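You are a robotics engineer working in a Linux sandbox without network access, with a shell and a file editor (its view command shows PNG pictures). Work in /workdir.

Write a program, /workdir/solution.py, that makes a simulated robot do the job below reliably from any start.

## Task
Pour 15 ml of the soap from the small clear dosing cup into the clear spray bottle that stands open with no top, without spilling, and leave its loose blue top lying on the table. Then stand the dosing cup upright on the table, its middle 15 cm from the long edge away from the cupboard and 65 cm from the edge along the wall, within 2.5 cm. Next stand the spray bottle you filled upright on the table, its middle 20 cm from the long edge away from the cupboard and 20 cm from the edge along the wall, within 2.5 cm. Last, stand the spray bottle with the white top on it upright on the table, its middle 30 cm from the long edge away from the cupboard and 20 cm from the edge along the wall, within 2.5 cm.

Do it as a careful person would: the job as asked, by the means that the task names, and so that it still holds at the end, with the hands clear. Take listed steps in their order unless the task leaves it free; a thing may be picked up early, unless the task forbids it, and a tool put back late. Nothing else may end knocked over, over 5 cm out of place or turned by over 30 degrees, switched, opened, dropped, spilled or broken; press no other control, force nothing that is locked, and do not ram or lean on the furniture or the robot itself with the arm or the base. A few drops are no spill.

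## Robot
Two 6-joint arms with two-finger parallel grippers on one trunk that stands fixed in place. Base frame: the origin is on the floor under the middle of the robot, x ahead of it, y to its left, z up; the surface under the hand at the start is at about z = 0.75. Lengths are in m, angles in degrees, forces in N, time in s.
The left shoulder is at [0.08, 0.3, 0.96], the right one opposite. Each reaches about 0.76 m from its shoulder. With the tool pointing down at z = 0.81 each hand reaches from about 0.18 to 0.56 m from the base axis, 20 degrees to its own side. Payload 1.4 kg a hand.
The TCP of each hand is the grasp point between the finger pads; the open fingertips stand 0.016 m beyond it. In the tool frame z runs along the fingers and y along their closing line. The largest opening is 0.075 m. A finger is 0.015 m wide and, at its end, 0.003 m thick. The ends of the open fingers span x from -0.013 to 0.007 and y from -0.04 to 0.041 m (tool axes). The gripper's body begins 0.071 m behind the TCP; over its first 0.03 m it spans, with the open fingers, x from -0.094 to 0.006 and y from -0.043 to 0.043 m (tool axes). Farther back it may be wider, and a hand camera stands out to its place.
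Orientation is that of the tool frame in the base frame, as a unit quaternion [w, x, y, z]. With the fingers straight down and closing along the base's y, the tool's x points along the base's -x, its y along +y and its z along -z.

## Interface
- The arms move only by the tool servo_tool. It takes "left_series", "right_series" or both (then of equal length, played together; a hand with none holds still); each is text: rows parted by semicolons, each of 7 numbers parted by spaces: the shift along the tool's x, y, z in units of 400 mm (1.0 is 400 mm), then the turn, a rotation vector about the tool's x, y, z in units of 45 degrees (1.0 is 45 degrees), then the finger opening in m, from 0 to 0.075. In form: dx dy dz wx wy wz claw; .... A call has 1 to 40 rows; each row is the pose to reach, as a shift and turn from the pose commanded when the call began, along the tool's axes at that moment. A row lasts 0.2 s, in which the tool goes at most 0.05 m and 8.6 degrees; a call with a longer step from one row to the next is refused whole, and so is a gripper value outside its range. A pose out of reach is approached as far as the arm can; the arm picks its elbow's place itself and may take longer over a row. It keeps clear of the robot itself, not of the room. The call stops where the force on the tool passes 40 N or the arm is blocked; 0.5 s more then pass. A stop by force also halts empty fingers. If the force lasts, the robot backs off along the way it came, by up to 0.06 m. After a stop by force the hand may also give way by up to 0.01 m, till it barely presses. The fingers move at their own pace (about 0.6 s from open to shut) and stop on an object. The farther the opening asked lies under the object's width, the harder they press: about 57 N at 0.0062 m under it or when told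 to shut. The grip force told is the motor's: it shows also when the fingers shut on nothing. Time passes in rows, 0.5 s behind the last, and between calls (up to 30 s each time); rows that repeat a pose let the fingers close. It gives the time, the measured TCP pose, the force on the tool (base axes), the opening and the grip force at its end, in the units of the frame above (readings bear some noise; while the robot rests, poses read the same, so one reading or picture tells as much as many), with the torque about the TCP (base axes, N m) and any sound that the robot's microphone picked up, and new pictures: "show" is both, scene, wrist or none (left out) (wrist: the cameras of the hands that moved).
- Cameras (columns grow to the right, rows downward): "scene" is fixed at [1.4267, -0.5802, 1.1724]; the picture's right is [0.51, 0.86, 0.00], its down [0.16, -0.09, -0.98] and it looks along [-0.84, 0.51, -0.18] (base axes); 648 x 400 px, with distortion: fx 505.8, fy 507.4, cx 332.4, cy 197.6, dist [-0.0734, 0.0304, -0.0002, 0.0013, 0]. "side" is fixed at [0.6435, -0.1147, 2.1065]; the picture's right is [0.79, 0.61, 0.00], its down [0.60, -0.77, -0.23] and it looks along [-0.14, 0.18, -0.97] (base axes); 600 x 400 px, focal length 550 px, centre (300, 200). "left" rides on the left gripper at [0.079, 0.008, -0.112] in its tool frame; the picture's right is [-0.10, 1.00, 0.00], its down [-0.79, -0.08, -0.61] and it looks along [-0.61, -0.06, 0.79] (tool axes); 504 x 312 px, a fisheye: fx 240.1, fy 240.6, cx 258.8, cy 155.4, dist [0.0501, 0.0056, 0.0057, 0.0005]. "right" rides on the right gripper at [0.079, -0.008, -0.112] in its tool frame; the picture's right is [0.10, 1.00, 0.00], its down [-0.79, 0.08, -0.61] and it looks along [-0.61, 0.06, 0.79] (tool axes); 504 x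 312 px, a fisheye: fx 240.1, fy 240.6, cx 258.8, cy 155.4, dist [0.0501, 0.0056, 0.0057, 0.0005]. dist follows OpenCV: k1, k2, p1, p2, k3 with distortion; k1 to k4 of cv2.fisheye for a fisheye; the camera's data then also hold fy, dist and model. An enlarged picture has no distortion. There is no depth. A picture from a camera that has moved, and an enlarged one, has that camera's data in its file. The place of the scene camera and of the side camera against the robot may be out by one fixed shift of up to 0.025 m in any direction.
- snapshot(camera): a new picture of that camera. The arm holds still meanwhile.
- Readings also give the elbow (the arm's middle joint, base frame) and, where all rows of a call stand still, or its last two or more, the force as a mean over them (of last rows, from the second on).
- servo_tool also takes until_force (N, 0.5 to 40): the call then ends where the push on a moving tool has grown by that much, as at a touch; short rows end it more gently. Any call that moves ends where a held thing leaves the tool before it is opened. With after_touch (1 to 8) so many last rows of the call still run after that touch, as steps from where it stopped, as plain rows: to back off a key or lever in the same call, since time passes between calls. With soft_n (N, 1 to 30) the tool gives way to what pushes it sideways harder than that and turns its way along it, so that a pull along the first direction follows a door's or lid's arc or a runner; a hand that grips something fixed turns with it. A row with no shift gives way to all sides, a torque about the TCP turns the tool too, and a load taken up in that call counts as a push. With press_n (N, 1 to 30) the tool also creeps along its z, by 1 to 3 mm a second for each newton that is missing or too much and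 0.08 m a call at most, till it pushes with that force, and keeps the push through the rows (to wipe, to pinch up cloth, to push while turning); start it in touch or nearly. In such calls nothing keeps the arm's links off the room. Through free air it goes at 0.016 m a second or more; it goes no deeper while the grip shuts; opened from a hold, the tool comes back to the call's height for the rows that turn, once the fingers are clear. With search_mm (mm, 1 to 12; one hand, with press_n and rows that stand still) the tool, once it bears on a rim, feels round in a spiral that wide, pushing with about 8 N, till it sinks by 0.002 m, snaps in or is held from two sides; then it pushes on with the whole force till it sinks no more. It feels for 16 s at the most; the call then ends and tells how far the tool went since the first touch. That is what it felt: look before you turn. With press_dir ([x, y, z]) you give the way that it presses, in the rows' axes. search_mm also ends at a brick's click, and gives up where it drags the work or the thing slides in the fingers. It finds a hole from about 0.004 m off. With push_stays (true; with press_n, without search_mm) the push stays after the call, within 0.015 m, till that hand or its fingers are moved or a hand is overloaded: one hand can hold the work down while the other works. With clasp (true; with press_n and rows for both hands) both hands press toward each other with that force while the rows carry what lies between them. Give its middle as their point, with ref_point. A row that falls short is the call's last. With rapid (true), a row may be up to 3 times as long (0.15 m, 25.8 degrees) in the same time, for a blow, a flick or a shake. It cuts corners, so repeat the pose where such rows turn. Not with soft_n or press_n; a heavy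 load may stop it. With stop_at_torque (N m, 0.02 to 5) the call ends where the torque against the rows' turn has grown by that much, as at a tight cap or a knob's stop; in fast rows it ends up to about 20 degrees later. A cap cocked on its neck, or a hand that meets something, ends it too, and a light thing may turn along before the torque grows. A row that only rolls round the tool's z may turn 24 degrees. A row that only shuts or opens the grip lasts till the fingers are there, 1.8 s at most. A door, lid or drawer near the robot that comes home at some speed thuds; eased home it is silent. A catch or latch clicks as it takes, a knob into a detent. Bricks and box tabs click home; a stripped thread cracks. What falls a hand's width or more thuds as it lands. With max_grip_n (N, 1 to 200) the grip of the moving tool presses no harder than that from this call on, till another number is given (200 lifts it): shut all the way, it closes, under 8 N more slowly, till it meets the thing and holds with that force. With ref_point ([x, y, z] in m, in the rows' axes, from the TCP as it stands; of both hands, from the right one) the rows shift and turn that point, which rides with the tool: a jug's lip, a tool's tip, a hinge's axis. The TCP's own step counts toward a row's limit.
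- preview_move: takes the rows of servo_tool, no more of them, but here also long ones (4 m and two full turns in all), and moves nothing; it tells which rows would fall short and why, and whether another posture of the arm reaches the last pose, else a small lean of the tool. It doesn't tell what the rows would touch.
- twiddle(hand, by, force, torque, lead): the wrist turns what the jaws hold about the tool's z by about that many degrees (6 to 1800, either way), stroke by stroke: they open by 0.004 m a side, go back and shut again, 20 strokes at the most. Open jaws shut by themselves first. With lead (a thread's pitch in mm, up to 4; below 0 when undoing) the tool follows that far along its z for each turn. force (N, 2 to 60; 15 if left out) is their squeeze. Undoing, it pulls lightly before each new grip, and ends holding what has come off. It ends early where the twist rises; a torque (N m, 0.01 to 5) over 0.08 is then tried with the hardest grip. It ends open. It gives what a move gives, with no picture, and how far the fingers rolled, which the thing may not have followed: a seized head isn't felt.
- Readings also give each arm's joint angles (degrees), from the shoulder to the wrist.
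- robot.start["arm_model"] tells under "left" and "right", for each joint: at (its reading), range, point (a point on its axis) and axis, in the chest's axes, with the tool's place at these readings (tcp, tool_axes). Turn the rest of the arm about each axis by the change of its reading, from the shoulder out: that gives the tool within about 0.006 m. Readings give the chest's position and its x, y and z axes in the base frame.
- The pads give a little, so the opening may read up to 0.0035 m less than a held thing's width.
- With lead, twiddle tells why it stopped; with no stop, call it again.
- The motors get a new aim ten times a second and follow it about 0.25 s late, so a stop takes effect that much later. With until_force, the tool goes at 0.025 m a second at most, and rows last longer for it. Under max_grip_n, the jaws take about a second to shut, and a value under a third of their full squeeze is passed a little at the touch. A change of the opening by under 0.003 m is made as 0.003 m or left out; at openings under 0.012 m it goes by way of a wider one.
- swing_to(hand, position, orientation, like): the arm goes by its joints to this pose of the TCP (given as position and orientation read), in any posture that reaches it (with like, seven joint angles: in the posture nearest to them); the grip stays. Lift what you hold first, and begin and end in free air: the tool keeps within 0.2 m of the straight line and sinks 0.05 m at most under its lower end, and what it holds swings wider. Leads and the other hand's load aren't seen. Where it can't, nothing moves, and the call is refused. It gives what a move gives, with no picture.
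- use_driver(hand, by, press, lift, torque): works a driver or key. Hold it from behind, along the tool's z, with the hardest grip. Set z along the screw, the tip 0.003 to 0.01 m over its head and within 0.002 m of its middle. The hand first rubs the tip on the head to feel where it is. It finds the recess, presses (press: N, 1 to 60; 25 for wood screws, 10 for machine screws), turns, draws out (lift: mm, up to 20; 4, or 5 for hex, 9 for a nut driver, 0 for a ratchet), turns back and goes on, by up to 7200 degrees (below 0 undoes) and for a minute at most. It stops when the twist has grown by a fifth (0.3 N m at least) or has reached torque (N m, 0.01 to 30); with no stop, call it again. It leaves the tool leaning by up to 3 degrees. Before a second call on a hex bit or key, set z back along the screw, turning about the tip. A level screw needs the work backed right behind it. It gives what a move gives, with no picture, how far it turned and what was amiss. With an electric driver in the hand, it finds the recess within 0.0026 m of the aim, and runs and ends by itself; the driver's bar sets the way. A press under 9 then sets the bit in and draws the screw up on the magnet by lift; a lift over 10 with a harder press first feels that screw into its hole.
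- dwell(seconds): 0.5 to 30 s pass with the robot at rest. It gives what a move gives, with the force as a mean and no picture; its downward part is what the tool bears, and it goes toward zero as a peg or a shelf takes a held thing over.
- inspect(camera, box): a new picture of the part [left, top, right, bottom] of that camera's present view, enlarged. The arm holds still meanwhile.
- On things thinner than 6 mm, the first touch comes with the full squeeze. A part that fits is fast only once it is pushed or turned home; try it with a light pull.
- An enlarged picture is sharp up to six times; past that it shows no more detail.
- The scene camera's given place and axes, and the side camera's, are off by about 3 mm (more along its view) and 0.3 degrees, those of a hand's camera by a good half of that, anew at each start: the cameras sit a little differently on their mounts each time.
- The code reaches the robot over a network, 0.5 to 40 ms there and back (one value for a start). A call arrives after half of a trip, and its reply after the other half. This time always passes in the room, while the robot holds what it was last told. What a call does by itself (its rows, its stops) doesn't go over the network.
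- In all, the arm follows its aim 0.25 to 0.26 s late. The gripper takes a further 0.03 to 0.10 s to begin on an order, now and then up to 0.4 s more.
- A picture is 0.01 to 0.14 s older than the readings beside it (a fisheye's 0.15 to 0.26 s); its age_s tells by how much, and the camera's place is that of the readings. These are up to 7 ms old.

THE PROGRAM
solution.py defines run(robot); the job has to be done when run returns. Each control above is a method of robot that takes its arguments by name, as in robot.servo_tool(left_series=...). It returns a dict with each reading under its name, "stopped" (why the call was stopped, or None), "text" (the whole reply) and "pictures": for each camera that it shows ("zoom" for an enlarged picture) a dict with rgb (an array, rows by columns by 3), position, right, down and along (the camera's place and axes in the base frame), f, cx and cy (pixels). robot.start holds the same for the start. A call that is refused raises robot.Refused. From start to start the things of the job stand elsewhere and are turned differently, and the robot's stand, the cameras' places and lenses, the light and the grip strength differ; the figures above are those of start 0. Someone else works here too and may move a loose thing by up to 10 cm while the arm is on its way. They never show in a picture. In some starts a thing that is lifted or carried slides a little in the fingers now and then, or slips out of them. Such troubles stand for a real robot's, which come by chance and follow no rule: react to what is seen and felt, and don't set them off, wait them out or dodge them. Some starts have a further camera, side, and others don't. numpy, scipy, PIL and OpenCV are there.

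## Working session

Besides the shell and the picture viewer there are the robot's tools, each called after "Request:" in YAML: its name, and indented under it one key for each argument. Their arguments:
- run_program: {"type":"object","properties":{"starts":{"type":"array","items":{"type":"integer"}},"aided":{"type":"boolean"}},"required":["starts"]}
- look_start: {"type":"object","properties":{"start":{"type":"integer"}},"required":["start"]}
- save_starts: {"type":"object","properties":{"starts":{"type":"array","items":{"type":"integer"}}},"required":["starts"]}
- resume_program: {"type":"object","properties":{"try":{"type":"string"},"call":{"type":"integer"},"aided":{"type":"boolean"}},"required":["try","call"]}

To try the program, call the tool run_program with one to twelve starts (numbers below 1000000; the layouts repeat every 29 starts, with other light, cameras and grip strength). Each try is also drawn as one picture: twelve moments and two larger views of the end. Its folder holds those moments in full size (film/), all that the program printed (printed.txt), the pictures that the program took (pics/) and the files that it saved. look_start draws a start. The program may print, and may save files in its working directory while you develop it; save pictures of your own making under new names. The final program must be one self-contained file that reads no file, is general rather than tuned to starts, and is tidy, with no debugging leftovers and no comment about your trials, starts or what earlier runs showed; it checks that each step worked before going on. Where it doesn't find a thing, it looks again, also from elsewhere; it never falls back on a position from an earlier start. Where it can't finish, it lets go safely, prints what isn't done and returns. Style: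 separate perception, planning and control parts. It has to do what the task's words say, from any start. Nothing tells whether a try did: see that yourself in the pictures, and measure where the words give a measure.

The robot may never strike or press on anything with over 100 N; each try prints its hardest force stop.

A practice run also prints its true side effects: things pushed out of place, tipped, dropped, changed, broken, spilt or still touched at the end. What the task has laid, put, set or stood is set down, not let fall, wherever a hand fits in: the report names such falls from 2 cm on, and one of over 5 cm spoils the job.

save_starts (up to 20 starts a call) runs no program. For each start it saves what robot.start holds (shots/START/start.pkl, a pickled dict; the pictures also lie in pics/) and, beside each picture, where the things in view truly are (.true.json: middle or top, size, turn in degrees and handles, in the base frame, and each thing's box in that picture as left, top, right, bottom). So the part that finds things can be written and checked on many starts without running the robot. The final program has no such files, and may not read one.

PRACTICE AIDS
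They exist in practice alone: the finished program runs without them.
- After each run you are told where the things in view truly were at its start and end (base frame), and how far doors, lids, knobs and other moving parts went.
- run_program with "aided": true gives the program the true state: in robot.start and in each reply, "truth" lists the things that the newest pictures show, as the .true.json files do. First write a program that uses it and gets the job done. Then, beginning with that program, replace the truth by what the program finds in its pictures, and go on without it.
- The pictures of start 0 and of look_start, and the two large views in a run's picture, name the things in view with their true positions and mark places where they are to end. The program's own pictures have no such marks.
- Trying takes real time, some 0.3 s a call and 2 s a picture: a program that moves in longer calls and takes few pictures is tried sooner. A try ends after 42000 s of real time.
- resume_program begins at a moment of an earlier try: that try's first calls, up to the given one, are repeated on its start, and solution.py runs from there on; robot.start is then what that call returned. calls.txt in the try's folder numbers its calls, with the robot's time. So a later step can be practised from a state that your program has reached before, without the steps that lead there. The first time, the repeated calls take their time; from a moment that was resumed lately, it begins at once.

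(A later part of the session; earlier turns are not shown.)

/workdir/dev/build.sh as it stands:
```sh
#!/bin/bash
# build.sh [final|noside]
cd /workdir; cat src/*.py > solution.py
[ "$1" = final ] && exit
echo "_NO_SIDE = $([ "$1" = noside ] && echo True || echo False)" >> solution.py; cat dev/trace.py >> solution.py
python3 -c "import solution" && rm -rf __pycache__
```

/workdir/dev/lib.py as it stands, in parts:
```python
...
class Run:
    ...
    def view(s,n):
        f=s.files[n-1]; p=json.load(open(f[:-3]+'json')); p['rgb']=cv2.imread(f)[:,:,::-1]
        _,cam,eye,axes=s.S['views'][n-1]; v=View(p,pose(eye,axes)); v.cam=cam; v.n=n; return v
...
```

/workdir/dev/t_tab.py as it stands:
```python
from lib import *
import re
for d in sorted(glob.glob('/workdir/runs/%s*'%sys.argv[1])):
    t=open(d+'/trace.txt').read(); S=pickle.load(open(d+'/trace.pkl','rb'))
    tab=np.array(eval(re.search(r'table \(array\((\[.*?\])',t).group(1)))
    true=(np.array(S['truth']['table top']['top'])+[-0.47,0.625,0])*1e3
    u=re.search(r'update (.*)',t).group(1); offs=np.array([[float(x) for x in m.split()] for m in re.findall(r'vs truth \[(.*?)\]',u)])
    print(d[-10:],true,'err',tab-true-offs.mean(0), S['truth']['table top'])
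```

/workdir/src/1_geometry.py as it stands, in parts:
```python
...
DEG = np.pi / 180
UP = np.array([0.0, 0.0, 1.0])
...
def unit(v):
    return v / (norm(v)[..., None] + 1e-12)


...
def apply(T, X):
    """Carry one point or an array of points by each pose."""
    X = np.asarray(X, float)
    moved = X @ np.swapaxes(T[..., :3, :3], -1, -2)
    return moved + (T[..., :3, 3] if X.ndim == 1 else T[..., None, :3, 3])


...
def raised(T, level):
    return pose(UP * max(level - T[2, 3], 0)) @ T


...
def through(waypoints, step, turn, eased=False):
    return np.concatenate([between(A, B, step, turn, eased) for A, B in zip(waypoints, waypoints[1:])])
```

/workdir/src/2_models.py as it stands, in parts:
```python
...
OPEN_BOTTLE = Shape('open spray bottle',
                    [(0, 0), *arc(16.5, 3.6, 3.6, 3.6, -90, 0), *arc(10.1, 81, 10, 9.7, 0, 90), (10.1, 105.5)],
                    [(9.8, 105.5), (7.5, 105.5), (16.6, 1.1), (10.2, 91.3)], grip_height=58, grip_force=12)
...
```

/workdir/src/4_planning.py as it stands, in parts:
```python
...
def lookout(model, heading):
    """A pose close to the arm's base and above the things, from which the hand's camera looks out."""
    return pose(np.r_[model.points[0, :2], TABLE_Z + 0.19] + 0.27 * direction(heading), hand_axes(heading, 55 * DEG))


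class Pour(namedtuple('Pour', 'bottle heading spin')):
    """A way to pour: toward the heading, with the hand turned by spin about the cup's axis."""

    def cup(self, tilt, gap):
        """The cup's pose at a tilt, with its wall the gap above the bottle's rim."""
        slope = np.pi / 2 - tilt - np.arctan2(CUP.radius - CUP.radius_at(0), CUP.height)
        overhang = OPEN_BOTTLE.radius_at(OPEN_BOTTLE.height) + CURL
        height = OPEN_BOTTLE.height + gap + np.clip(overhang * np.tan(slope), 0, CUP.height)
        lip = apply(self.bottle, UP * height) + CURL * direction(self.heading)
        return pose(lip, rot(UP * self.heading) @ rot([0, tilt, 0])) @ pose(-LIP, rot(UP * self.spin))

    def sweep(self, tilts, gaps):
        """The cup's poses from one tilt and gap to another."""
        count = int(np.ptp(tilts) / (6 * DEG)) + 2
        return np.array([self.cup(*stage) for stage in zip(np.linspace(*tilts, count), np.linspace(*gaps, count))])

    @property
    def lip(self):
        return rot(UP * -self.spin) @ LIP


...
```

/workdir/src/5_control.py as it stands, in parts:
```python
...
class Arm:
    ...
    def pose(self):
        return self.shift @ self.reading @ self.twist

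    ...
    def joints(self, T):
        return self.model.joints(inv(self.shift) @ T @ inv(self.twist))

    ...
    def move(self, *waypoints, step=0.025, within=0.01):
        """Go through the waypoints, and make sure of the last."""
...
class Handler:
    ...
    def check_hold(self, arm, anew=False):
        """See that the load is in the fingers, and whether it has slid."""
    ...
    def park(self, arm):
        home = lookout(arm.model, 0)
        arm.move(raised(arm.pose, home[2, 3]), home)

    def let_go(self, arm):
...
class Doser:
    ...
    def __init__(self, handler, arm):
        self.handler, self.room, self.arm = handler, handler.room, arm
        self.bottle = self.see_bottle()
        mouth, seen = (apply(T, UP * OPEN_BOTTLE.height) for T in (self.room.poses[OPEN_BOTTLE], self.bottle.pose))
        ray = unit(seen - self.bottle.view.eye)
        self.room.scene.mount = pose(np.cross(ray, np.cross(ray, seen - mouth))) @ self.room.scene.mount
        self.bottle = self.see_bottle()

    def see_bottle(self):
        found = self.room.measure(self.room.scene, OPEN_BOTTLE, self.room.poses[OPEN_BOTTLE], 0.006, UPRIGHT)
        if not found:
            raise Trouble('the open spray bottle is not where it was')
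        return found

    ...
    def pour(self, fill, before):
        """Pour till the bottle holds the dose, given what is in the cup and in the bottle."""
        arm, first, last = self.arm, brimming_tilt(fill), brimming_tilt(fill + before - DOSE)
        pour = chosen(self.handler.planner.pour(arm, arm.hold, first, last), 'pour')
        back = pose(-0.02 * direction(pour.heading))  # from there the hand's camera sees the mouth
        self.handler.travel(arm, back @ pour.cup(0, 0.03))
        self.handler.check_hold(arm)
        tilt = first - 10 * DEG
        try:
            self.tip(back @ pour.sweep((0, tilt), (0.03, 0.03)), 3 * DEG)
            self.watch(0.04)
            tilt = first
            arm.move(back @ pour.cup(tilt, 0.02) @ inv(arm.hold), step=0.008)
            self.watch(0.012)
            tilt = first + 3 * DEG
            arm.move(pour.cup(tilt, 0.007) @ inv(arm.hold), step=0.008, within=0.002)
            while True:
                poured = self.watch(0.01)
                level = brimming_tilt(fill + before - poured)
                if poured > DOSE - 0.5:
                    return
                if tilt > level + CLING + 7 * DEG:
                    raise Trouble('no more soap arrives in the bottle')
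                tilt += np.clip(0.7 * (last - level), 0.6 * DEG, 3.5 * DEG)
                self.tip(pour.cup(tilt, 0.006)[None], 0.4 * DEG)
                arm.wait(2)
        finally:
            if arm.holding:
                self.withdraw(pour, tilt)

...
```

```bash
cd /workdir && dev/build.sh && cd dev && timeout 570 python3 fake.py
```

```text
 0 Done.  t 165 pics 156 cpu 6 ml 14.7 spill 0.0 [1. 0. 0.] gap 7 spra t147 (0.28, 'move the spray bottle with the white top') open z0 dosi z0 open z0 spra z0
 1 Done.  t 144 pics 135 cpu 3 ml 14.8 spill 0.0 [1. 0. 0.] gap 7 spra t124 (0.51, 'carry the dosing cup') dosi z0 open z0 spra z0
 2 Done.  t 168 pics 156 cpu 9 ml 14.7 spill 0.0 [1. 0. 0.] gap 7 spra t149 (0.51, 'carry the dosing cup') open z0 dosi z0 open z0 spra z0
 3 Done.  t 141 pics 135 cpu 2 ml 14.7 spill 0.0 [0. 0. 0.] gap 7 open t93 (0.27, 'move the spray bottle with the white top') dosi z0 open z0 spra z0
 4 Done.  t 137 pics 135 cpu 2 ml 14.7 spill 0.0 [1. 0. 0.] gap 7 spra t118 (0.28, 'move the spray bottle with the white top') dosi z0 open z0 spra z0
 5 Done.  t 166 pics 156 cpu 6 ml 14.8 spill 0.0 [1. 0. 0.] gap 7 open t17 (0.27, 'move the spray bottle with the white top') open z0 dosi z0 open z0 spra z0
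 6 Done.  t 137 pics 135 cpu 2 ml 14.8 spill 0.0 [1. 0. 0.] gap 7 spra t118 (0.44, 'pour') dosi z0 open z0 spra z0
 7 Done.  t 138 pics 135 cpu 2 ml 14.7 spill 0.0 [1. 0. 0.] gap 7 spra t118 (0.27, 'move the spray bottle with the white top') dosi z0 open z0 spra z0
 8 Starting over: the open spray bottle is not where it was. Starting over: the open spray bottle is not where it was. Starting over: the open spray bottle is not where it was. Starting over: the open spray bottle is not where it was. Starting over: the open spray bottle is not where it was. Starting over: the open spray bottle is not where it was. Not done: pouring 15 ml into the open spray bottle; standing the dosing cup at its place; standing the open spray bottle at its place; standing the spray bottle with the white top at its place  t 191 pics 258 cpu 8 ml 0.0 spill 0.0 [221. 281. 133.] gap 9 dosi t18 (0.05, 'pour') dosi z0 dosi z0 dosi z0 dosi z0 dosi z0 dosi z0
 9 Done.  t 139 pics 135 cpu 2 ml 14.8 spill 0.0 [1. 0. 0.] gap 7 spra t119 (0.27, 'pour') dosi z0 open z0 spra z0
10 Done.  t 162 pics 156 cpu 6 ml 14.7 spill 0.0 [1. 0. 0.] gap 7 spra t142 (0.27, 'move the spray bottle with the white top') open z0 dosi z0 open z0 spra z0
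11 Done.  t 142 pics 135 cpu 2 ml 14.7 spill 0.0 [1. 0. 0.] gap 7 spra t123 (0.65, 'carry the dosing cup') dosi z0 open z0 spra z0
12 Done.  t 137 pics 135 cpu 2 ml 14.7 spill 0.0 [1. 0. 0.] gap 7 spra t117 (0.27, 'move the spray bottle with the white top') dosi z0 open z0 spra z0
13 Starting over: the open spray bottle is not where it was. Starting over: the open spray bottle is not where it was. Starting over: the open spray bottle is not where it was. Starting over: the open spray bottle is not where it was. Starting over: the open spray bottle is not where it was. Starting over: the open spray bottle is not where it was. Not done: pouring 15 ml into the open spray bottle; standing the dosing cup at its place; standing the open spray bottle at its place; standing the spray bottle with the white top at its place  t 186 pics 258 cpu 6 ml 0.0 spill 0.0 [230. 353. 133.] gap 9 dosi t165 (0.06, 'pour') dosi z0 dosi z0 dosi z0 dosi z0 dosi z0 dosi z0
14 Starting over: the open spray bottle is not where it was. Starting over: the open spray bottle is not where it was. Starting over: the open spray bottle is not where it was. Starting over: the open spray bottle is not where it was. Starting over: the open spray bottle is not where it was. Starting over: the open spray bottle is not where it was. Not done: pouring 15 ml into the open spray bottle; standing the dosing cup at its place; standing the open spray bottle at its place; standing the spray bottle with the white top at its place  t 180 pics 258 cpu 7 ml 0.0 spill 0.0 [226. 316. 133.] gap 9 dosi t17 (0.19, 'pour') dosi z0 dosi z0 dosi z0 dosi z0 dosi z0 dosi z0
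15 Starting over: the open spray bottle is not where it was. Starting over: the open spray bottle is not where it was. Starting over: the open spray bottle is not where it was. Starting over: the open spray bottle is not where it was. Starting over: the open spray bottle is not where it was. Starting over: the open spray bottle is not where it was. Not done: pouring 15 ml into the open spray bottle; standing the dosing cup at its place; standing the open spray bottle at its place; standing the spray bottle with the white top at its place  t 180 pics 258 cpu 9 ml 0.0 spill 0.0 [182. 360. 133.] gap 9 dosi t49 (0.28, 'pour') dosi z0 dosi z0 dosi z0 dosi z0 dosi z0 dosi z0
16 Done.  t 140 pics 135 cpu 2 ml 14.8 spill 0.0 [1. 0. 0.] gap 7 spra t120 (0.27, 'move the spray bottle with the white top') dosi z0 open z0 spra z0
17 Starting over: the open spray bottle is not where it was. Starting over: the open spray bottle is not where it was. Starting over: the open spray bottle is not where it was. Starting over: the open spray bottle is not where it was. Starting over: the open spray bottle is not where it was. Starting over: the open spray bottle is not where it was. Not done: pouring 15 ml into the open spray bottle; standing the dosing cup at its place; standing the open spray bottle at its place; standing the spray bottle with the white top at its place  t 207 pics 279 cpu 10 ml 0.0 spill 0.0 [232. 257. 133.] gap 7 open t17 (0.15, 'pour') open z0 dosi z0 dosi z0 dosi z0 dosi z0 dosi z0 dosi z0
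18 Done.  t 135 pics 135 cpu 2 ml 14.8 spill 0.0 [1. 0. 0.] gap 7 spra t116 (0.44, 'pour') dosi z0 open z0 spra z0
19 Done.  t 138 pics 135 cpu 2 ml 14.8 spill 0.0 [1. 0. 0.] gap 7 spra t118 (0.27, 'move the spray bottle with the white top') dosi z0 open z0 spra z0
20 Starting over: the left arm does not reach that far. Starting over: the left arm does not reach that far. Starting over: the left arm does not reach that far. Starting over: the left arm does not reach that far. Starting over: the left arm does not reach that far. Starting over: the left arm does not reach that far. The left hand is not clear: the left arm does not reach that far. Not done: standing the spray bottle with the white top at its place  t 156 pics 130 cpu 2 ml 14.7 spill 0.0 [1. 0. 0.] gap 7 spra t122 (0.4, 'carry the spray bottle with the white top') dosi z0 open z0 spra z0
21 Done.  t 152 pics 135 cpu 3 ml 14.7 spill 0.0 [1. 0. 0.] gap 7 open t102 (0.81, 'carry the open spray bottle') dosi z0 open z0 spra z0
22 Done.  t 168 pics 156 cpu 6 ml 14.8 spill 0.0 [1. 0. 0.] gap 7 open t122 (0.27, 'move the spray bottle with the white top') open z0 dosi z0 open z0 spra z0
23 Done.  t 136 pics 135 cpu 2 ml 14.8 spill 0.0 [1. 0. 0.] gap 7 spra t117 (0.39, 'pour') dosi z0 open z0 spra z0
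24 Starting over: the left arm does not reach that far. Starting over: the left arm does not reach that far. Starting over: the left arm does not reach that far. Starting over: the left arm does not reach that far. Starting over: the left arm does not reach that far. Starting over: the left arm does not reach that far. The left hand is not clear: the left arm does not reach that far. Not done: standing the spray bottle with the white top at its place  t 154 pics 130 cpu 2 ml 14.8 spill 0.0 [1. 0. 0.] gap 6 open t93 (0.4, 'carry the spray bottle with the white top') dosi z0 open z0 spra z0
25 Done.  t 144 pics 135 cpu 2 ml 14.8 spill 0.0 [1. 0. 0.] gap 7 spra t124 (0.5, 'carry the dosing cup') dosi z0 open z0 spra z0
26 Done.  t 169 pics 156 cpu 5 ml 14.7 spill 0.0 [1. 0. 0.] gap 7 open t18 (0.27, 'move the spray bottle with the white top') open z0 dosi z0 open z0 spra z0
27 Done.  t 137 pics 135 cpu 2 ml 14.8 spill 0.0 [1. 0. 0.] gap 7 open t92 (0.27, 'move the spray bottle with the white top') dosi z0 open z0 spra z0
28 Done.  t 141 pics 135 cpu 2 ml 14.7 spill 0.0 [0. 0. 0.] gap 7 open t91 (0.27, 'move the spray bottle with the white top') dosi z0 open z0 spra z0
```

```bash
cd /workdir && python3 - <<'E'
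p='src/5_control.py'; s=open(p).read()
s=s.replace("""        home = lookout(arm.model, 0)
        arm.move(raised(arm.pose, home[2, 3]), home)
""","""        arm.move(*retreat(arm))
""")
s=s.replace("""        self.handler, self.room, self.arm = handler, handler.room, arm
        self.bottle = self.see_bottle()
        mouth, seen = (apply(T, UP * OPEN_BOTTLE.height) for T in (self.room.poses[OPEN_BOTTLE], self.bottle.pose))
        ray = unit(seen - self.bottle.view.eye)
        self.room.scene.mount = pose(np.cross(ray, np.cross(ray, seen - mouth))) @ self.room.scene.mount
        self.bottle = self.see_bottle()
""","""        self.handler, self.room, self.arm, self.bottle = handler, handler.room, arm, None

    def centre_on_mouth(self):
        \"\"\"Shift the scene camera so that it shows the bottle's mouth exactly where the room has it.\"\"\"
        found, scene = self.see_bottle(), self.room.scene
        mouth, seen = (apply(T, UP * OPEN_BOTTLE.height) for T in (self.room.poses[OPEN_BOTTLE], found.pose))
        ray = unit(seen - found.view.eye)
        shift = pose(np.cross(ray, np.cross(ray, seen - mouth)))
        scene.mount, self.bottle = shift @ scene.mount, shift @ found.pose
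""")
s=s.replace("self.bottle.pose","self.bottle")
s=s.replace("""        self.handler.check_hold(arm)
        tilt = first - 10 * DEG
""","""        self.handler.check_hold(arm)
        self.centre_on_mouth()
        tilt = first - 10 * DEG
""")
open(p,'w').write(s)
p='src/4_planning.py'; s=open(p).read()
s=s.replace("""class Pour(""","""def retreat(arm):
    \"\"\"Waypoints to the arm's lookout: backward from between the things as far as needed, and up.\"\"\"
    home = lookout(arm.model, 0)
    for distance in (0.05, 0.1) if arm.pose[2, 3] < home[2, 3] - 0.07 else ():
        back = arm.pose @ pose([0, 0, -distance])
        waypoints = [back, raised(back, home[2, 3]), home]
        if np.isfinite(arm.joints(through(waypoints, 0.02, 5 * DEG))).all():
            return waypoints
    return [raised(arm.pose, home[2, 3] - 0.03), home]


class Pour(""")
open(p,'w').write(s)
E
dev/build.sh; cd dev;  timeout 570 python3 fake.py 8 13 14 15 17 20 24 | cut -c1-300
```

```text
 8 Done.  t 141 pics 134 cpu 3 ml 14.8 spill 0.0 [1. 0. 0.] gap 7 spra t122 (0.49, 'carry the dosing cup') dosi z0 open z0 spra z0
13 Done.  t 141 pics 134 cpu 2 ml 14.7 spill 0.0 [1. 0. 0.] gap 7 spra t121 (0.27, 'move the spray bottle with the white top') dosi z0 open z0 spra z0
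14 Done.  t 139 pics 134 cpu 2 ml 14.8 spill 0.0 [1. 0. 0.] gap 7 open t93 (0.27, 'move the spray bottle with the white top') dosi z0 open z0 spra z0
15 Done.  t 139 pics 134 cpu 3 ml 14.8 spill 0.0 [0. 0. 0.] gap 7 spra t120 (0.29, 'carry the dosing cup') dosi z0 open z0 spra z0
17 Done.  t 164 pics 155 cpu 5 ml 14.8 spill 0.0 [1. 0. 0.] gap 7 open t16 (0.27, 'move the spray bottle with the white top') open z0 dosi z0 open z0 spra z0
20 Done.  t 141 pics 134 cpu 2 ml 14.7 spill 0.0 [1. 0. 0.] gap 7 open t108 (0.4, 'carry the spray bottle with the white top') dosi z0 open z0 spra z0
24 Done.  t 139 pics 134 cpu 3 ml 14.8 spill 0.0 [1. 0. 0.] gap 6 open t92 (0.4, 'carry the spray bottle with the white top') dosi z0 open z0 spra z0
```

Request:
run_program:
  starts: [16,0,5,9,15,20]
  aided: true

```text
start 16: the program ran to its end; ended at 211 s after 203 calls; force stops 0; side effects: none; picture: runs/013_start16/film.png
truly, at the start (base frame, m): dosing cup middle [0.661, -0.155, 0.774], turned 55.0 degrees; tall spray bottle middle [0.448, -0.041, 0.803], turned 139.0 degrees; table top top [0.8, -0.175, 0.75], turned 0.0 degrees; slim spray bottle middle [0.6, 0.12, 0.795], turned 0.0 degrees; white spray button middle [0.6, 0.12, 0.859], slid to -0.0 (shut 0.0, open 0.005); spray hood middle [0.6, 0.12, 0.856], turned 0.0 degrees; spray top middle [0.6, 0.12, 0.803], turned 0.0 degrees; jar lid middle [0.69, -0.35, 0.779], turned 0.0 degrees; travel jar middle [0.69, -0.35, 0.766], turned 0.0 degrees; bottle cap middle [0.7, -0.48, 0.831], turned -85.0 degrees; medium travel bottle middle [0.7, -0.48, 0.793], turned -85.0 degrees; spray top middle [0.75, 0.132, 0.762], turned 0.0 degrees; blue spray button middle [0.75, 0.069, 0.762],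 slid to -0.0 (shut 0.0, open 0.005); bottle cap middle [0.79, -0.485, 0.831], turned -95.0 degrees; sponge middle [0.82, -0.35, 0.766]; medium travel bottle middle [0.79, -0.485, 0.793], turned -95.0 degrees
truly, at the end (base frame, m): dosing cup middle [0.491, -0.2, 0.774], turned 46.0 degrees; tall spray bottle middle [0.537, 0.249, 0.803], turned 171.0 degrees; table top top [0.8, -0.175, 0.75], turned 0.0 degrees; slim spray bottle middle [0.638, 0.246, 0.795], turned -10.0 degrees; white spray button middle [0.638, 0.246, 0.859], slid to -0.0 (shut 0.0, open 0.005); spray hood middle [0.638, 0.246, 0.856], turned -10.0 degrees; spray top middle [0.638, 0.246, 0.803], turned -10.0 degrees; jar lid middle [0.69, -0.35, 0.779], turned 0.0 degrees; travel jar middle [0.69, -0.35, 0.766], turned 0.0 degrees; bottle cap middle [0.7, -0.48, 0.831], turned -85.0 degrees
truly, parts that move: white spray button slides from 0 (shut) to 5 (open) mm: -0 at the start, -0 to -0 on the way, -0 at the end; blue spray button slides from 0 (shut) to 5 (open) mm: -0 at the start, -0 to -0 on the way, -0 at the end; pump swivel turns from 0 (shut) to 360 (open) degrees: 0 at the start, 0 to 0 on the way, 0 at the end; soap pump slides from 0 (shut) to 11 (open) mm: -0 at the start, -0 to -0 on the way, -0 at the end
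Done.
pictures 134 real 1210 cpu 50 []

start 0: the program ran to its end; ended at 561 s after 490 calls; force stops 0; side effects: none; picture: runs/013_start0/film.png
truly, at the start (base frame, m): dosing cup middle [0.666, -0.089, 0.774], turned 141.0 degrees; tall spray bottle middle [0.491, 0.129, 0.803], turned 5.0 degrees; table top top [0.75, -0.125, 0.75], turned 0.0 degrees; slim spray bottle middle [0.55, 0.17, 0.795], turned 0.0 degrees; white spray button middle [0.55, 0.17, 0.859], slid to -0.0 (shut 0.0, open 0.005); spray hood middle [0.55, 0.17, 0.856], turned 0.0 degrees; spray top middle [0.55, 0.17, 0.803], turned 0.0 degrees; jar lid middle [0.64, -0.3, 0.779], turned 0.0 degrees; travel jar middle [0.64, -0.3, 0.766], turned 0.0 degrees; bottle cap middle [0.65, -0.43, 0.831], turned -85.0 degrees; medium travel bottle middle [0.65, -0.43, 0.793], turned -85.0 degrees; spray top middle [0.7, 0.182, 0.762], turned 0.0 degrees; bottle cap middle [0.74, -0.435, 0.831], turned -95.0 degrees; blue spray button middle [0.7, 0.119, 0.762], slid to -0.0 (shut 0.0, open 0.005); medium travel bottle middle [0.74, -0.435, 0.793], turned -95.0 degrees; sponge middle [0.77, -0.3, 0.766]
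truly, at the end (base frame, m): dosing cup middle [0.378, 0.048, 0.774], turned -180.0 degrees; tall spray bottle middle [0.423, 0.111, 0.803], turned 5.0 degrees; table top top [0.75, -0.125, 0.75], turned 0.0 degrees; slim spray bottle middle [0.55, 0.17, 0.795], turned 0.0 degrees; white spray button middle [0.55, 0.17, 0.859], slid to -0.0 (shut 0.0, open 0.005); spray hood middle [0.55, 0.17, 0.856], turned 0.0 degrees; spray top middle [0.55, 0.17, 0.803], turned 0.0 degrees; jar lid middle [0.64, -0.3, 0.779], turned 0.0 degrees; bottle cap middle [0.65, -0.43, 0.831], turned -85.0 degrees; travel jar middle [0.64, -0.3, 0.766], turned 0.0 degrees; medium travel bottle middle [0.65, -0.43, 0.793], turned -85.0 degrees; spray top middle [0.7, 0.182, 0.762], turned 0.0 degrees; bottle cap middle [0.74, -0.435, 0.831], turned -95.0 degrees
truly, parts that move: white spray button slides from 0 (shut) to 5 (open) mm: -0 at the start, -0 to -0 on the way, -0 at the end; blue spray button slides from 0 (shut) to 5 (open) mm: -0 at the start, -0 to -0 on the way, -0 at the end
Starting over: the open spray bottle has moved.
Starting over: the open spray bottle has moved.
Starting over: the open spray bottle has moved.
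Starting over: the open spray bottle has moved.
Starting over: the open spray bottle has moved.
Starting over: the open spray bottle has moved.
Not done: pouring 15 ml into the open spray bottle; standing the dosing cup at its place; standing the open spray bottle at its place; standing the spray bottle with the white top at its place
pictures 336 real 2827 cpu 165 [' 133.1 TROUBLE the open spray bottle has moved', ' 217.5 TROUBLE the open spray bottle has moved', ' 296.5 TROUBLE the open spray bottle has moved', ' 371.5 TROUBLE the open spray bottle has moved', ' 448.6 TROUBLE the open spray bottle has moved', ' 529.2 TROUBLE the open spray bottle has moved']

start 5: the program ran to its end; ended at 299 s after 300 calls; force stops 0; side effects: none; picture: runs/013_start5/film.png
truly, at the start (base frame, m): dosing cup middle [0.603, -0.117, 0.774], turned -65.0 degrees; tall spray bottle middle [0.568, 0.057, 0.803], turned -78.0 degrees; table top top [0.75, -0.175, 0.75], turned 0.0 degrees; slim spray bottle middle [0.55, 0.12, 0.795], turned 0.0 degrees; white spray button middle [0.55, 0.12, 0.859], slid to -0.0 (shut 0.0, open 0.005); spray hood middle [0.55, 0.12, 0.856], turned 0.0 degrees; spray top middle [0.55, 0.12, 0.803], turned 0.0 degrees; jar lid middle [0.64, -0.35, 0.779], turned 0.0 degrees; travel jar middle [0.64, -0.35, 0.766], turned 0.0 degrees; bottle cap middle [0.65, -0.48, 0.831], turned -85.0 degrees; medium travel bottle middle [0.65, -0.48, 0.793], turned -85.0 degrees; spray top middle [0.7, 0.132, 0.762], turned 0.0 degrees; bottle cap middle [0.74, -0.485, 0.831], turned -95.0 degrees; sponge middle [0.77, -0.35, 0.766]; medium travel bottle middle [0.74, -0.485, 0.793], turned -95.0 degrees; blue spray button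 middle [0.7, 0.069, 0.762], slid to -0.0 (shut 0.0, open 0.005)
truly, at the end (base frame, m): dosing cup middle [0.443, -0.199, 0.774], turned -96.0 degrees; tall spray bottle middle [0.487, 0.251, 0.803], turned -124.0 degrees; table top top [0.75, -0.175, 0.75], turned 0.0 degrees; slim spray bottle middle [0.587, 0.25, 0.795], turned 46.0 degrees; white spray button middle [0.587, 0.25, 0.859], slid to -0.0 (shut 0.0, open 0.005); spray hood middle [0.587, 0.25, 0.856], turned 46.0 degrees; spray top middle [0.587, 0.25, 0.803], turned 46.0 degrees; jar lid middle [0.64, -0.35, 0.779], turned 0.0 degrees; travel jar middle [0.64, -0.35, 0.766], turned 0.0 degrees; bottle cap middle [0.65, -0.48, 0.831], turned -85.0 degrees; medium travel bottle middle [0.65, -0.48, 0.793], turned -85.0 degrees
truly, parts that move: white spray button slides from 0 (shut) to 5 (open) mm: -0 at the start, -0 to -0 on the way, -0 at the end; blue spray button slides from 0 (shut) to 5 (open) mm: -0 at the start, -0 to -0 on the way, -0 at the end; pump swivel turns from 0 (shut) to 360 (open) degrees: 0 at the start, 0 to 0 on the way, 0 at the end; soap pump slides from 0 (shut) to 11 (open) mm: -0 at the start, -0 to -0 on the way, -0 at the end
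Done.
pictures 193 real 1540 cpu 67 []

start 9: the program ran to its end; ended at 543 s after 528 calls; force stops 0; side effects: none; picture: runs/013_start9/film.png
truly, at the start (base frame, m): dosing cup middle [0.686, -0.122, 0.774], turned 6.0 degrees; tall spray bottle middle [0.579, -0.065, 0.803], turned -20.0 degrees; table top top [0.75, -0.175, 0.75], turned 0.0 degrees; slim spray bottle middle [0.55, 0.12, 0.795], turned 0.0 degrees; white spray button middle [0.55, 0.12, 0.859], slid to -0.0 (shut 0.0, open 0.005); spray hood middle [0.55, 0.12, 0.856], turned 0.0 degrees; spray top middle [0.55, 0.12, 0.803], turned 0.0 degrees; jar lid middle [0.64, -0.35, 0.779], turned 0.0 degrees; travel jar middle [0.64, -0.35, 0.766], turned 0.0 degrees; bottle cap middle [0.65, -0.48, 0.831], turned -85.0 degrees; medium travel bottle middle [0.65, -0.48, 0.793], turned -85.0 degrees; spray top middle [0.7, 0.132, 0.762], turned 0.0 degrees; bottle cap middle [0.74, -0.485, 0.831], turned -95.0 degrees; sponge middle [0.77, -0.35, 0.766]; medium travel bottle middle [0.74, -0.485, 0.793], turned -95.0 degrees; blue spray button middle [0.7, 0.069, 0.762], slid to -0.0 (shut 0.0, open 0.005)
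truly, at the end (base frame, m): dosing cup middle [0.479, -0.121, 0.774], turned 7.0 degrees; tall spray bottle middle [0.548, -0.062, 0.803], turned -21.0 degrees; table top top [0.75, -0.175, 0.75], turned 0.0 degrees; slim spray bottle middle [0.55, 0.12, 0.795], turned 0.0 degrees; white spray button middle [0.55, 0.12, 0.859], slid to -0.0 (shut 0.0, open 0.005); spray hood middle [0.55, 0.12, 0.856], turned 0.0 degrees; spray top middle [0.55, 0.12, 0.803], turned 0.0 degrees; jar lid middle [0.64, -0.35, 0.779], turned 0.0 degrees; travel jar middle [0.64, -0.35, 0.766], turned 0.0 degrees; bottle cap middle [0.65, -0.48, 0.831], turned -85.0 degrees; medium travel bottle middle [0.65, -0.48, 0.793], turned -85.0 degrees
truly, parts that move: white spray button slides from 0 (shut) to 5 (open) mm: -0 at the start, -0 to -0 on the way, -0 at the end; blue spray button slides from 0 (shut) to 5 (open) mm: -0 at the start, -0 to -0 on the way, -0 at the end
Starting over: no more soap arrives in the bottle.
Starting over: no more soap arrives in the bottle.
Starting over: no more soap arrives in the bottle.
Starting over: no more soap arrives in the bottle.
Starting over: no soap is seen in the cup.
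Starting over: no soap is seen in the cup.
Not done: pouring 15 ml into the open spray bottle; standing the dosing cup at its place; standing the open spray bottle at its place; standing the spray bottle with the white top at its place
pictures 379 real 3375 cpu 169 [' 137.5 TROUBLE no more soap arrives in the bottle', ' 249.4 TROUBLE no more soap arrives in the bottle', ' 353.3 TROUBLE no more soap arrives in the bottle', ' 463.7 TROUBLE no more soap arrives in the bottle', ' 494.4 TROUBLE no soap is seen in the cup', ' 518.4 TROUBLE no soap is seen in the cup']

start 15: the program ran to its end; ended at 204 s after 199 calls; force stops 0; side effects: none; picture: runs/013_start15/film.png
truly, at the start (base frame, m): dosing cup middle [0.498, -0.065, 0.774], turned -98.0 degrees; tall spray bottle middle [0.386, -0.097, 0.803], turned -148.0 degrees; table top top [0.75, -0.175, 0.75], turned 0.0 degrees; slim spray bottle middle [0.55, 0.12, 0.795], turned 0.0 degrees; white spray button middle [0.55, 0.12, 0.859], slid to -0.0 (shut 0.0, open 0.005); spray hood middle [0.55, 0.12, 0.856], turned 0.0 degrees; spray top middle [0.55, 0.12, 0.803], turned 0.0 degrees; jar lid middle [0.64, -0.35, 0.779], turned 0.0 degrees; travel jar middle [0.64, -0.35, 0.766], turned 0.0 degrees; bottle cap middle [0.65, -0.48, 0.831], turned -85.0 degrees; medium travel bottle middle [0.65, -0.48, 0.793], turned -85.0 degrees; spray top middle [0.7, 0.132, 0.762], turned 0.0 degrees; bottle cap middle [0.74, -0.485, 0.831], turned -95.0 degrees; sponge middle [0.77, -0.35, 0.766]; blue spray button middle [0.7, 0.069, 0.762], slid to -0.0 (shut 0.0, open 0.005); medium travel bottle middle [0.74, -0.485, 0.793], turned -95.0 degrees
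truly, at the end (base frame, m): dosing cup middle [0.443, -0.196, 0.774], turned -141.0 degrees; tall spray bottle middle [0.483, 0.248, 0.803], turned -90.0 degrees; table top top [0.75, -0.175, 0.75], turned 0.0 degrees; slim spray bottle middle [0.582, 0.248, 0.795], turned -1.0 degrees; white spray button middle [0.582, 0.248, 0.859], slid to -0.0 (shut 0.0, open 0.005); spray hood middle [0.582, 0.248, 0.856], turned -1.0 degrees; spray top middle [0.582, 0.248, 0.803], turned -1.0 degrees; jar lid middle [0.64, -0.35, 0.779], turned 0.0 degrees; travel jar middle [0.64, -0.35, 0.766], turned 0.0 degrees; bottle cap middle [0.65, -0.48, 0.831], turned -85.0 degrees; medium travel bottle middle [0.65, -0.48, 0.793], turned -85.0 degrees
truly, parts that move: white spray button slides from 0 (shut) to 5 (open) mm: -0 at the start, -0 to -0 on the way, -0 at the end; blue spray button slides from 0 (shut) to 5 (open) mm: -0 at the start, -0 to -0 on the way, -0 at the end; pump swivel turns from 0 (shut) to 360 (open) degrees: 0 at the start, 0 to 0 on the way, 0 at the end; soap pump slides from 0 (shut) to 11 (open) mm: -0 at the start, -0 to -0 on the way, -0 at the end
Done.
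pictures 132 real 1358 cpu 48 []

start 20: the program ran to its end; ended at 245 s after 272 calls; force stops 0; side effects: dosing cup tipped; spilled 9 ml or g; something was spilt; picture: runs/013_start20/film.png
truly, at the start (base frame, m): dosing cup middle [0.702, -0.106, 0.774], turned 179.0 degrees; tall spray bottle middle [0.435, 0.0, 0.803], turned -6.0 degrees; table top top [0.85, -0.175, 0.75], turned 0.0 degrees; slim spray bottle middle [0.65, 0.12, 0.795], turned 0.0 degrees; white spray button middle [0.65, 0.12, 0.859], slid to -0.0 (shut 0.0, open 0.005); spray hood middle [0.65, 0.12, 0.856], turned 0.0 degrees; spray top middle [0.65, 0.12, 0.803], turned 0.0 degrees; jar lid middle [0.74, -0.35, 0.779], turned 0.0 degrees; travel jar middle [0.74, -0.35, 0.766], turned 0.0 degrees; bottle cap middle [0.75, -0.48, 0.831], turned -85.0 degrees; medium travel bottle middle [0.75, -0.48, 0.793], turned -85.0 degrees
truly, at the end (base frame, m): dosing cup middle [0.445, -0.103, 0.772], turned 130.0 degrees; tall spray bottle middle [0.435, 0.0, 0.803], turned -6.0 degrees; table top top [0.85, -0.175, 0.75], turned 0.0 degrees; slim spray bottle middle [0.65, 0.12, 0.795], turned 0.0 degrees; white spray button middle [0.65, 0.12, 0.859], slid to -0.0 (shut 0.0, open 0.005); spray hood middle [0.65, 0.12, 0.856], turned 0.0 degrees; spray top middle [0.65, 0.12, 0.803], turned 0.0 degrees; jar lid middle [0.74, -0.35, 0.779], turned 0.0 degrees; travel jar middle [0.74, -0.35, 0.766], turned 0.0 degrees
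truly, parts that move: white spray button slides from 0 (shut) to 5 (open) mm: -0 at the start, -0 to -0 on the way, -0 at the end; blue spray button slides from 0 (shut) to 5 (open) mm: -0 at the start, -0 to -0 on the way, -0 at the end
Starting over: no more soap arrives in the bottle.
Starting over: the level in the dosing cup is not seen.
Starting over: the level in the dosing cup is not seen.
Starting over: the level in the dosing cup is not seen.
Starting over: the level in the dosing cup is not seen.
Starting over: the level in the dosing cup is not seen.
Not done: pouring 15 ml into the open spray bottle; standing the dosing cup at its place; standing the open spray bottle at its place; standing the spray bottle with the white top at its place
pictures 213 real 1356 cpu 130 ['  94.1 TROUBLE no more soap arrives in the bottle', ' 127.1 TROUBLE the level in the dosing cup is not seen', ' 152.4 TROUBLE the level in the dosing cup is not seen', ' 176.7 TROUBLE the level in the dosing cup is not seen', ' 200.3 TROUBLE the level in the dosing cup is not seen', ' 222.7 TROUBLE the level in the dosing cup is not seen']
```

```bash
cd /workdir; for s in 16 15 5; do echo == $s; grep "WATCH\|soap cup\|height\|TROUBLE" runs/013_start$s/trace.txt | cut -c1-120; done
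```

```text
== 16
   8.5       soap cup scene 22.99 ml
  58.6  WATCH lip [-22.9   3.9  41. ] tilt 43.2 ml 0.00 true [-22.8   3.8  39.9] 43
  61.1  WATCH lip [-16.4   1.6  26.6] tilt 51.7 ml 0.00 true [-16.4   2.1  25.7] 51
  63.5  WATCH lip [ 5.1 -0.9 13.8] tilt 54.4 ml 0.00 true [ 4.4 -1.  13.1] 54
  69.7  WATCH lip [ 4.1  0.  10.3] tilt 58.5 ml 0.00 true [4.3 0.3 9.7] 58
  75.3  WATCH lip [4.3 1.1 9.9] tilt 61.8 ml 0.00 true [4.2 1.3 8.8] 62
  81.2  WATCH lip [5.4 0.4 9.4] tilt 65.5 ml 2.82 true [5.2 0.4 8.7] 65
  87.1  WATCH lip [ 4.1 -1.5  9.8] tilt 69.0 ml 7.04 true [ 3.5 -1.5  9.8] 68
  92.8  WATCH lip [ 4.1 -0.   8.7] tilt 72.3 ml 10.78 true [3.5 0.3 8. ] 71
  98.7  WATCH lip [4.5 0.5 8.5] tilt 75.9 ml 11.25 true [3.8 0.8 8.2] 75
 104.4  WATCH lip [ 4.9 -1.1  7.5] tilt 78.7 ml 15.11 true [ 4.7 -0.5  6.7] 78
 122.6   height 4.7 [0.754, 0.803] 0
 123.9   height 0.1 [0.75, 0.798] 0
 125.2   height 0.8 [0.75, 0.798] 0
 132.0       soap cup scene 6.57 ml
 161.0   height 3.0 [0.754, 0.86] 1
 162.4   height -0.8 [0.75, 0.856] 0
 163.8   height -0.5 [0.75, 0.856] 0
 199.8   height 3.8 [0.754, 0.846] 1
 201.1   height -0.5 [0.75, 0.841] 1
 202.4   height -0.3 [0.75, 0.841] 1
== 15
   8.6       soap cup scene 22.99 ml
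  59.6  WATCH lip [-18.1   6.7  33.5] tilt 42.0 ml 0.00 true [-18.    3.4  33.5] 45
  61.7  WATCH lip [-17.6   1.4  25.9] tilt 51.7 ml 0.00 true [-17.7  -1.3  25.7] 55
  64.3  WATCH lip [ 1.7 -1.3 13.7] tilt 55.2 ml 0.00 true [ 1.2 -3.1 13.6] 58
  70.0  WATCH lip [ 3.1  2.2 10.7] tilt 58.4 ml 1.55 true [ 2.5  0.2 10.8] 61
  75.9  WATCH lip [4.3 0.2 9.8] tilt 62.0 ml 3.99 true [ 4.2 -1.7  9.7] 65
  81.8  WATCH lip [2.9 1.4 9.3] tilt 65.6 ml 7.04 true [ 2.6 -1.5  9.7] 68
  87.5  WATCH lip [4.  1.1 8.3] tilt 69.1 ml 10.19 true [ 3.1 -0.8  8.8] 72
  93.3  WATCH lip [ 4.1 -0.5  9.6] tilt 72.4 ml 11.13 true [ 3.6 -2.9 10. ] 75
  99.0  WATCH lip [4.1 1.3 7.8] tilt 75.7 ml 15.46 true [ 3.  -2.   8.2] 79
 116.5   height 6.1 [0.76, 0.81] 1
 117.8   height 1.1 [0.755, 0.805] 1
 119.1   height -3.8 [0.75, 0.8] 1
 120.4   height -4.5 [0.75, 0.799] 1
 128.0       soap cup scene 5.74 ml
 159.0   height 5.5 [0.754, 0.86] 0
 160.4   height 0.8 [0.75, 0.856] 0
 161.9   height 1.3 [0.75, 0.856] 0
 193.8   height 3.7 [0.755, 0.846] 1
 195.1   height -1.1 [0.75, 0.841] 1
 196.4   height -1.2 [0.75, 0.841] 0
== 5
   8.5       soap cup scene 22.85 ml
  61.9   height 5.0 [0.754, 0.861] 1
  63.3   height 2.2 [0.751, 0.857] 1
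  64.8   height 1.4 [0.75, 0.856] 1
 103.4  WATCH lip [-4.5  6.5 37.7] tilt 40.0 ml 0.00 true [-7.9  6.1 37.8] 42
 106.0  WATCH lip [-14.6  -2.7  30.5] tilt 51.5 ml 0.00 true [-18.1  -2.7  30.9] 54
 109.9  WATCH lip [ 3.  -1.  14.2] tilt 55.0 ml 0.00 true [ 0.3 -0.8 14.8] 57
 115.8  WATCH lip [ 3.9  0.8 12.8] tilt 58.4 ml 0.00 true [ 0.7  1.2 13.8] 61
 121.7  WATCH lip [ 5.6 -0.8 13.7] tilt 62.0 ml 3.18 true [ 2.4 -0.9 14.7] 64
 127.6  WATCH lip [ 4.  -0.  10.8] tilt 65.4 ml 6.80 true [ 1.2  0.5 11.8] 68
 133.6  WATCH lip [ 4.9 -1.   9.4] tilt 68.9 ml 9.26 true [ 2.2 -0.6  9.8] 71
 139.5  WATCH lip [ 4.2 -0.1  8.8] tilt 72.4 ml 13.70 true [1.7 0.3 9. ] 75
 144.2  WATCH lip [ 2.9 -0.1  6.4] tilt 73.5 ml 14.29 true [ 0.  -0.1  7.4] 76
 148.8  WATCH lip [3.7 0.7 6.9] tilt 74.0 ml 14.29 true [0.3 0.8 8.1] 76
 153.3  WATCH lip [4.6 0.4 5.8] tilt 75.1 ml 14.29 true [1.8 0.1 6.5] 77
 157.7  WATCH lip [2.7 1.  7.1] tilt 75.8 ml 14.29 true [-0.2  0.8  8.2] 78
 162.0  WATCH lip [ 3.9 -1.2  8.8] tilt 76.2 ml 14.29 true [ 1.  -1.1 10. ] 79
 166.4  WATCH lip [3.8 0.7 6.7] tilt 77.1 ml 16.28 true [0.7 1.2 7.5] 79
 186.1   height 6.6 [0.76, 0.81] 2
 187.4   height 1.4 [0.755, 0.805] 1
 188.6   height -3.4 [0.751, 0.8] 1
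 189.9   height -4.5 [0.75, 0.799] 0
 196.5       soap cup scene 6.46 ml
 224.8   height -6.0 [0.75, 0.857] 3
 226.2   height -6.1 [0.75, 0.857] 2
 253.4   height 5.6 [0.756, 0.863] 1
 254.8   height 0.3 [0.751, 0.857] 1
 256.1   height -0.8 [0.75, 0.856] 0
 288.2   height 4.9 [0.757, 0.848] 1
 289.5   height -0.5 [0.752, 0.843] 1
 290.8   height -1.9 [0.75, 0.841] 1
```

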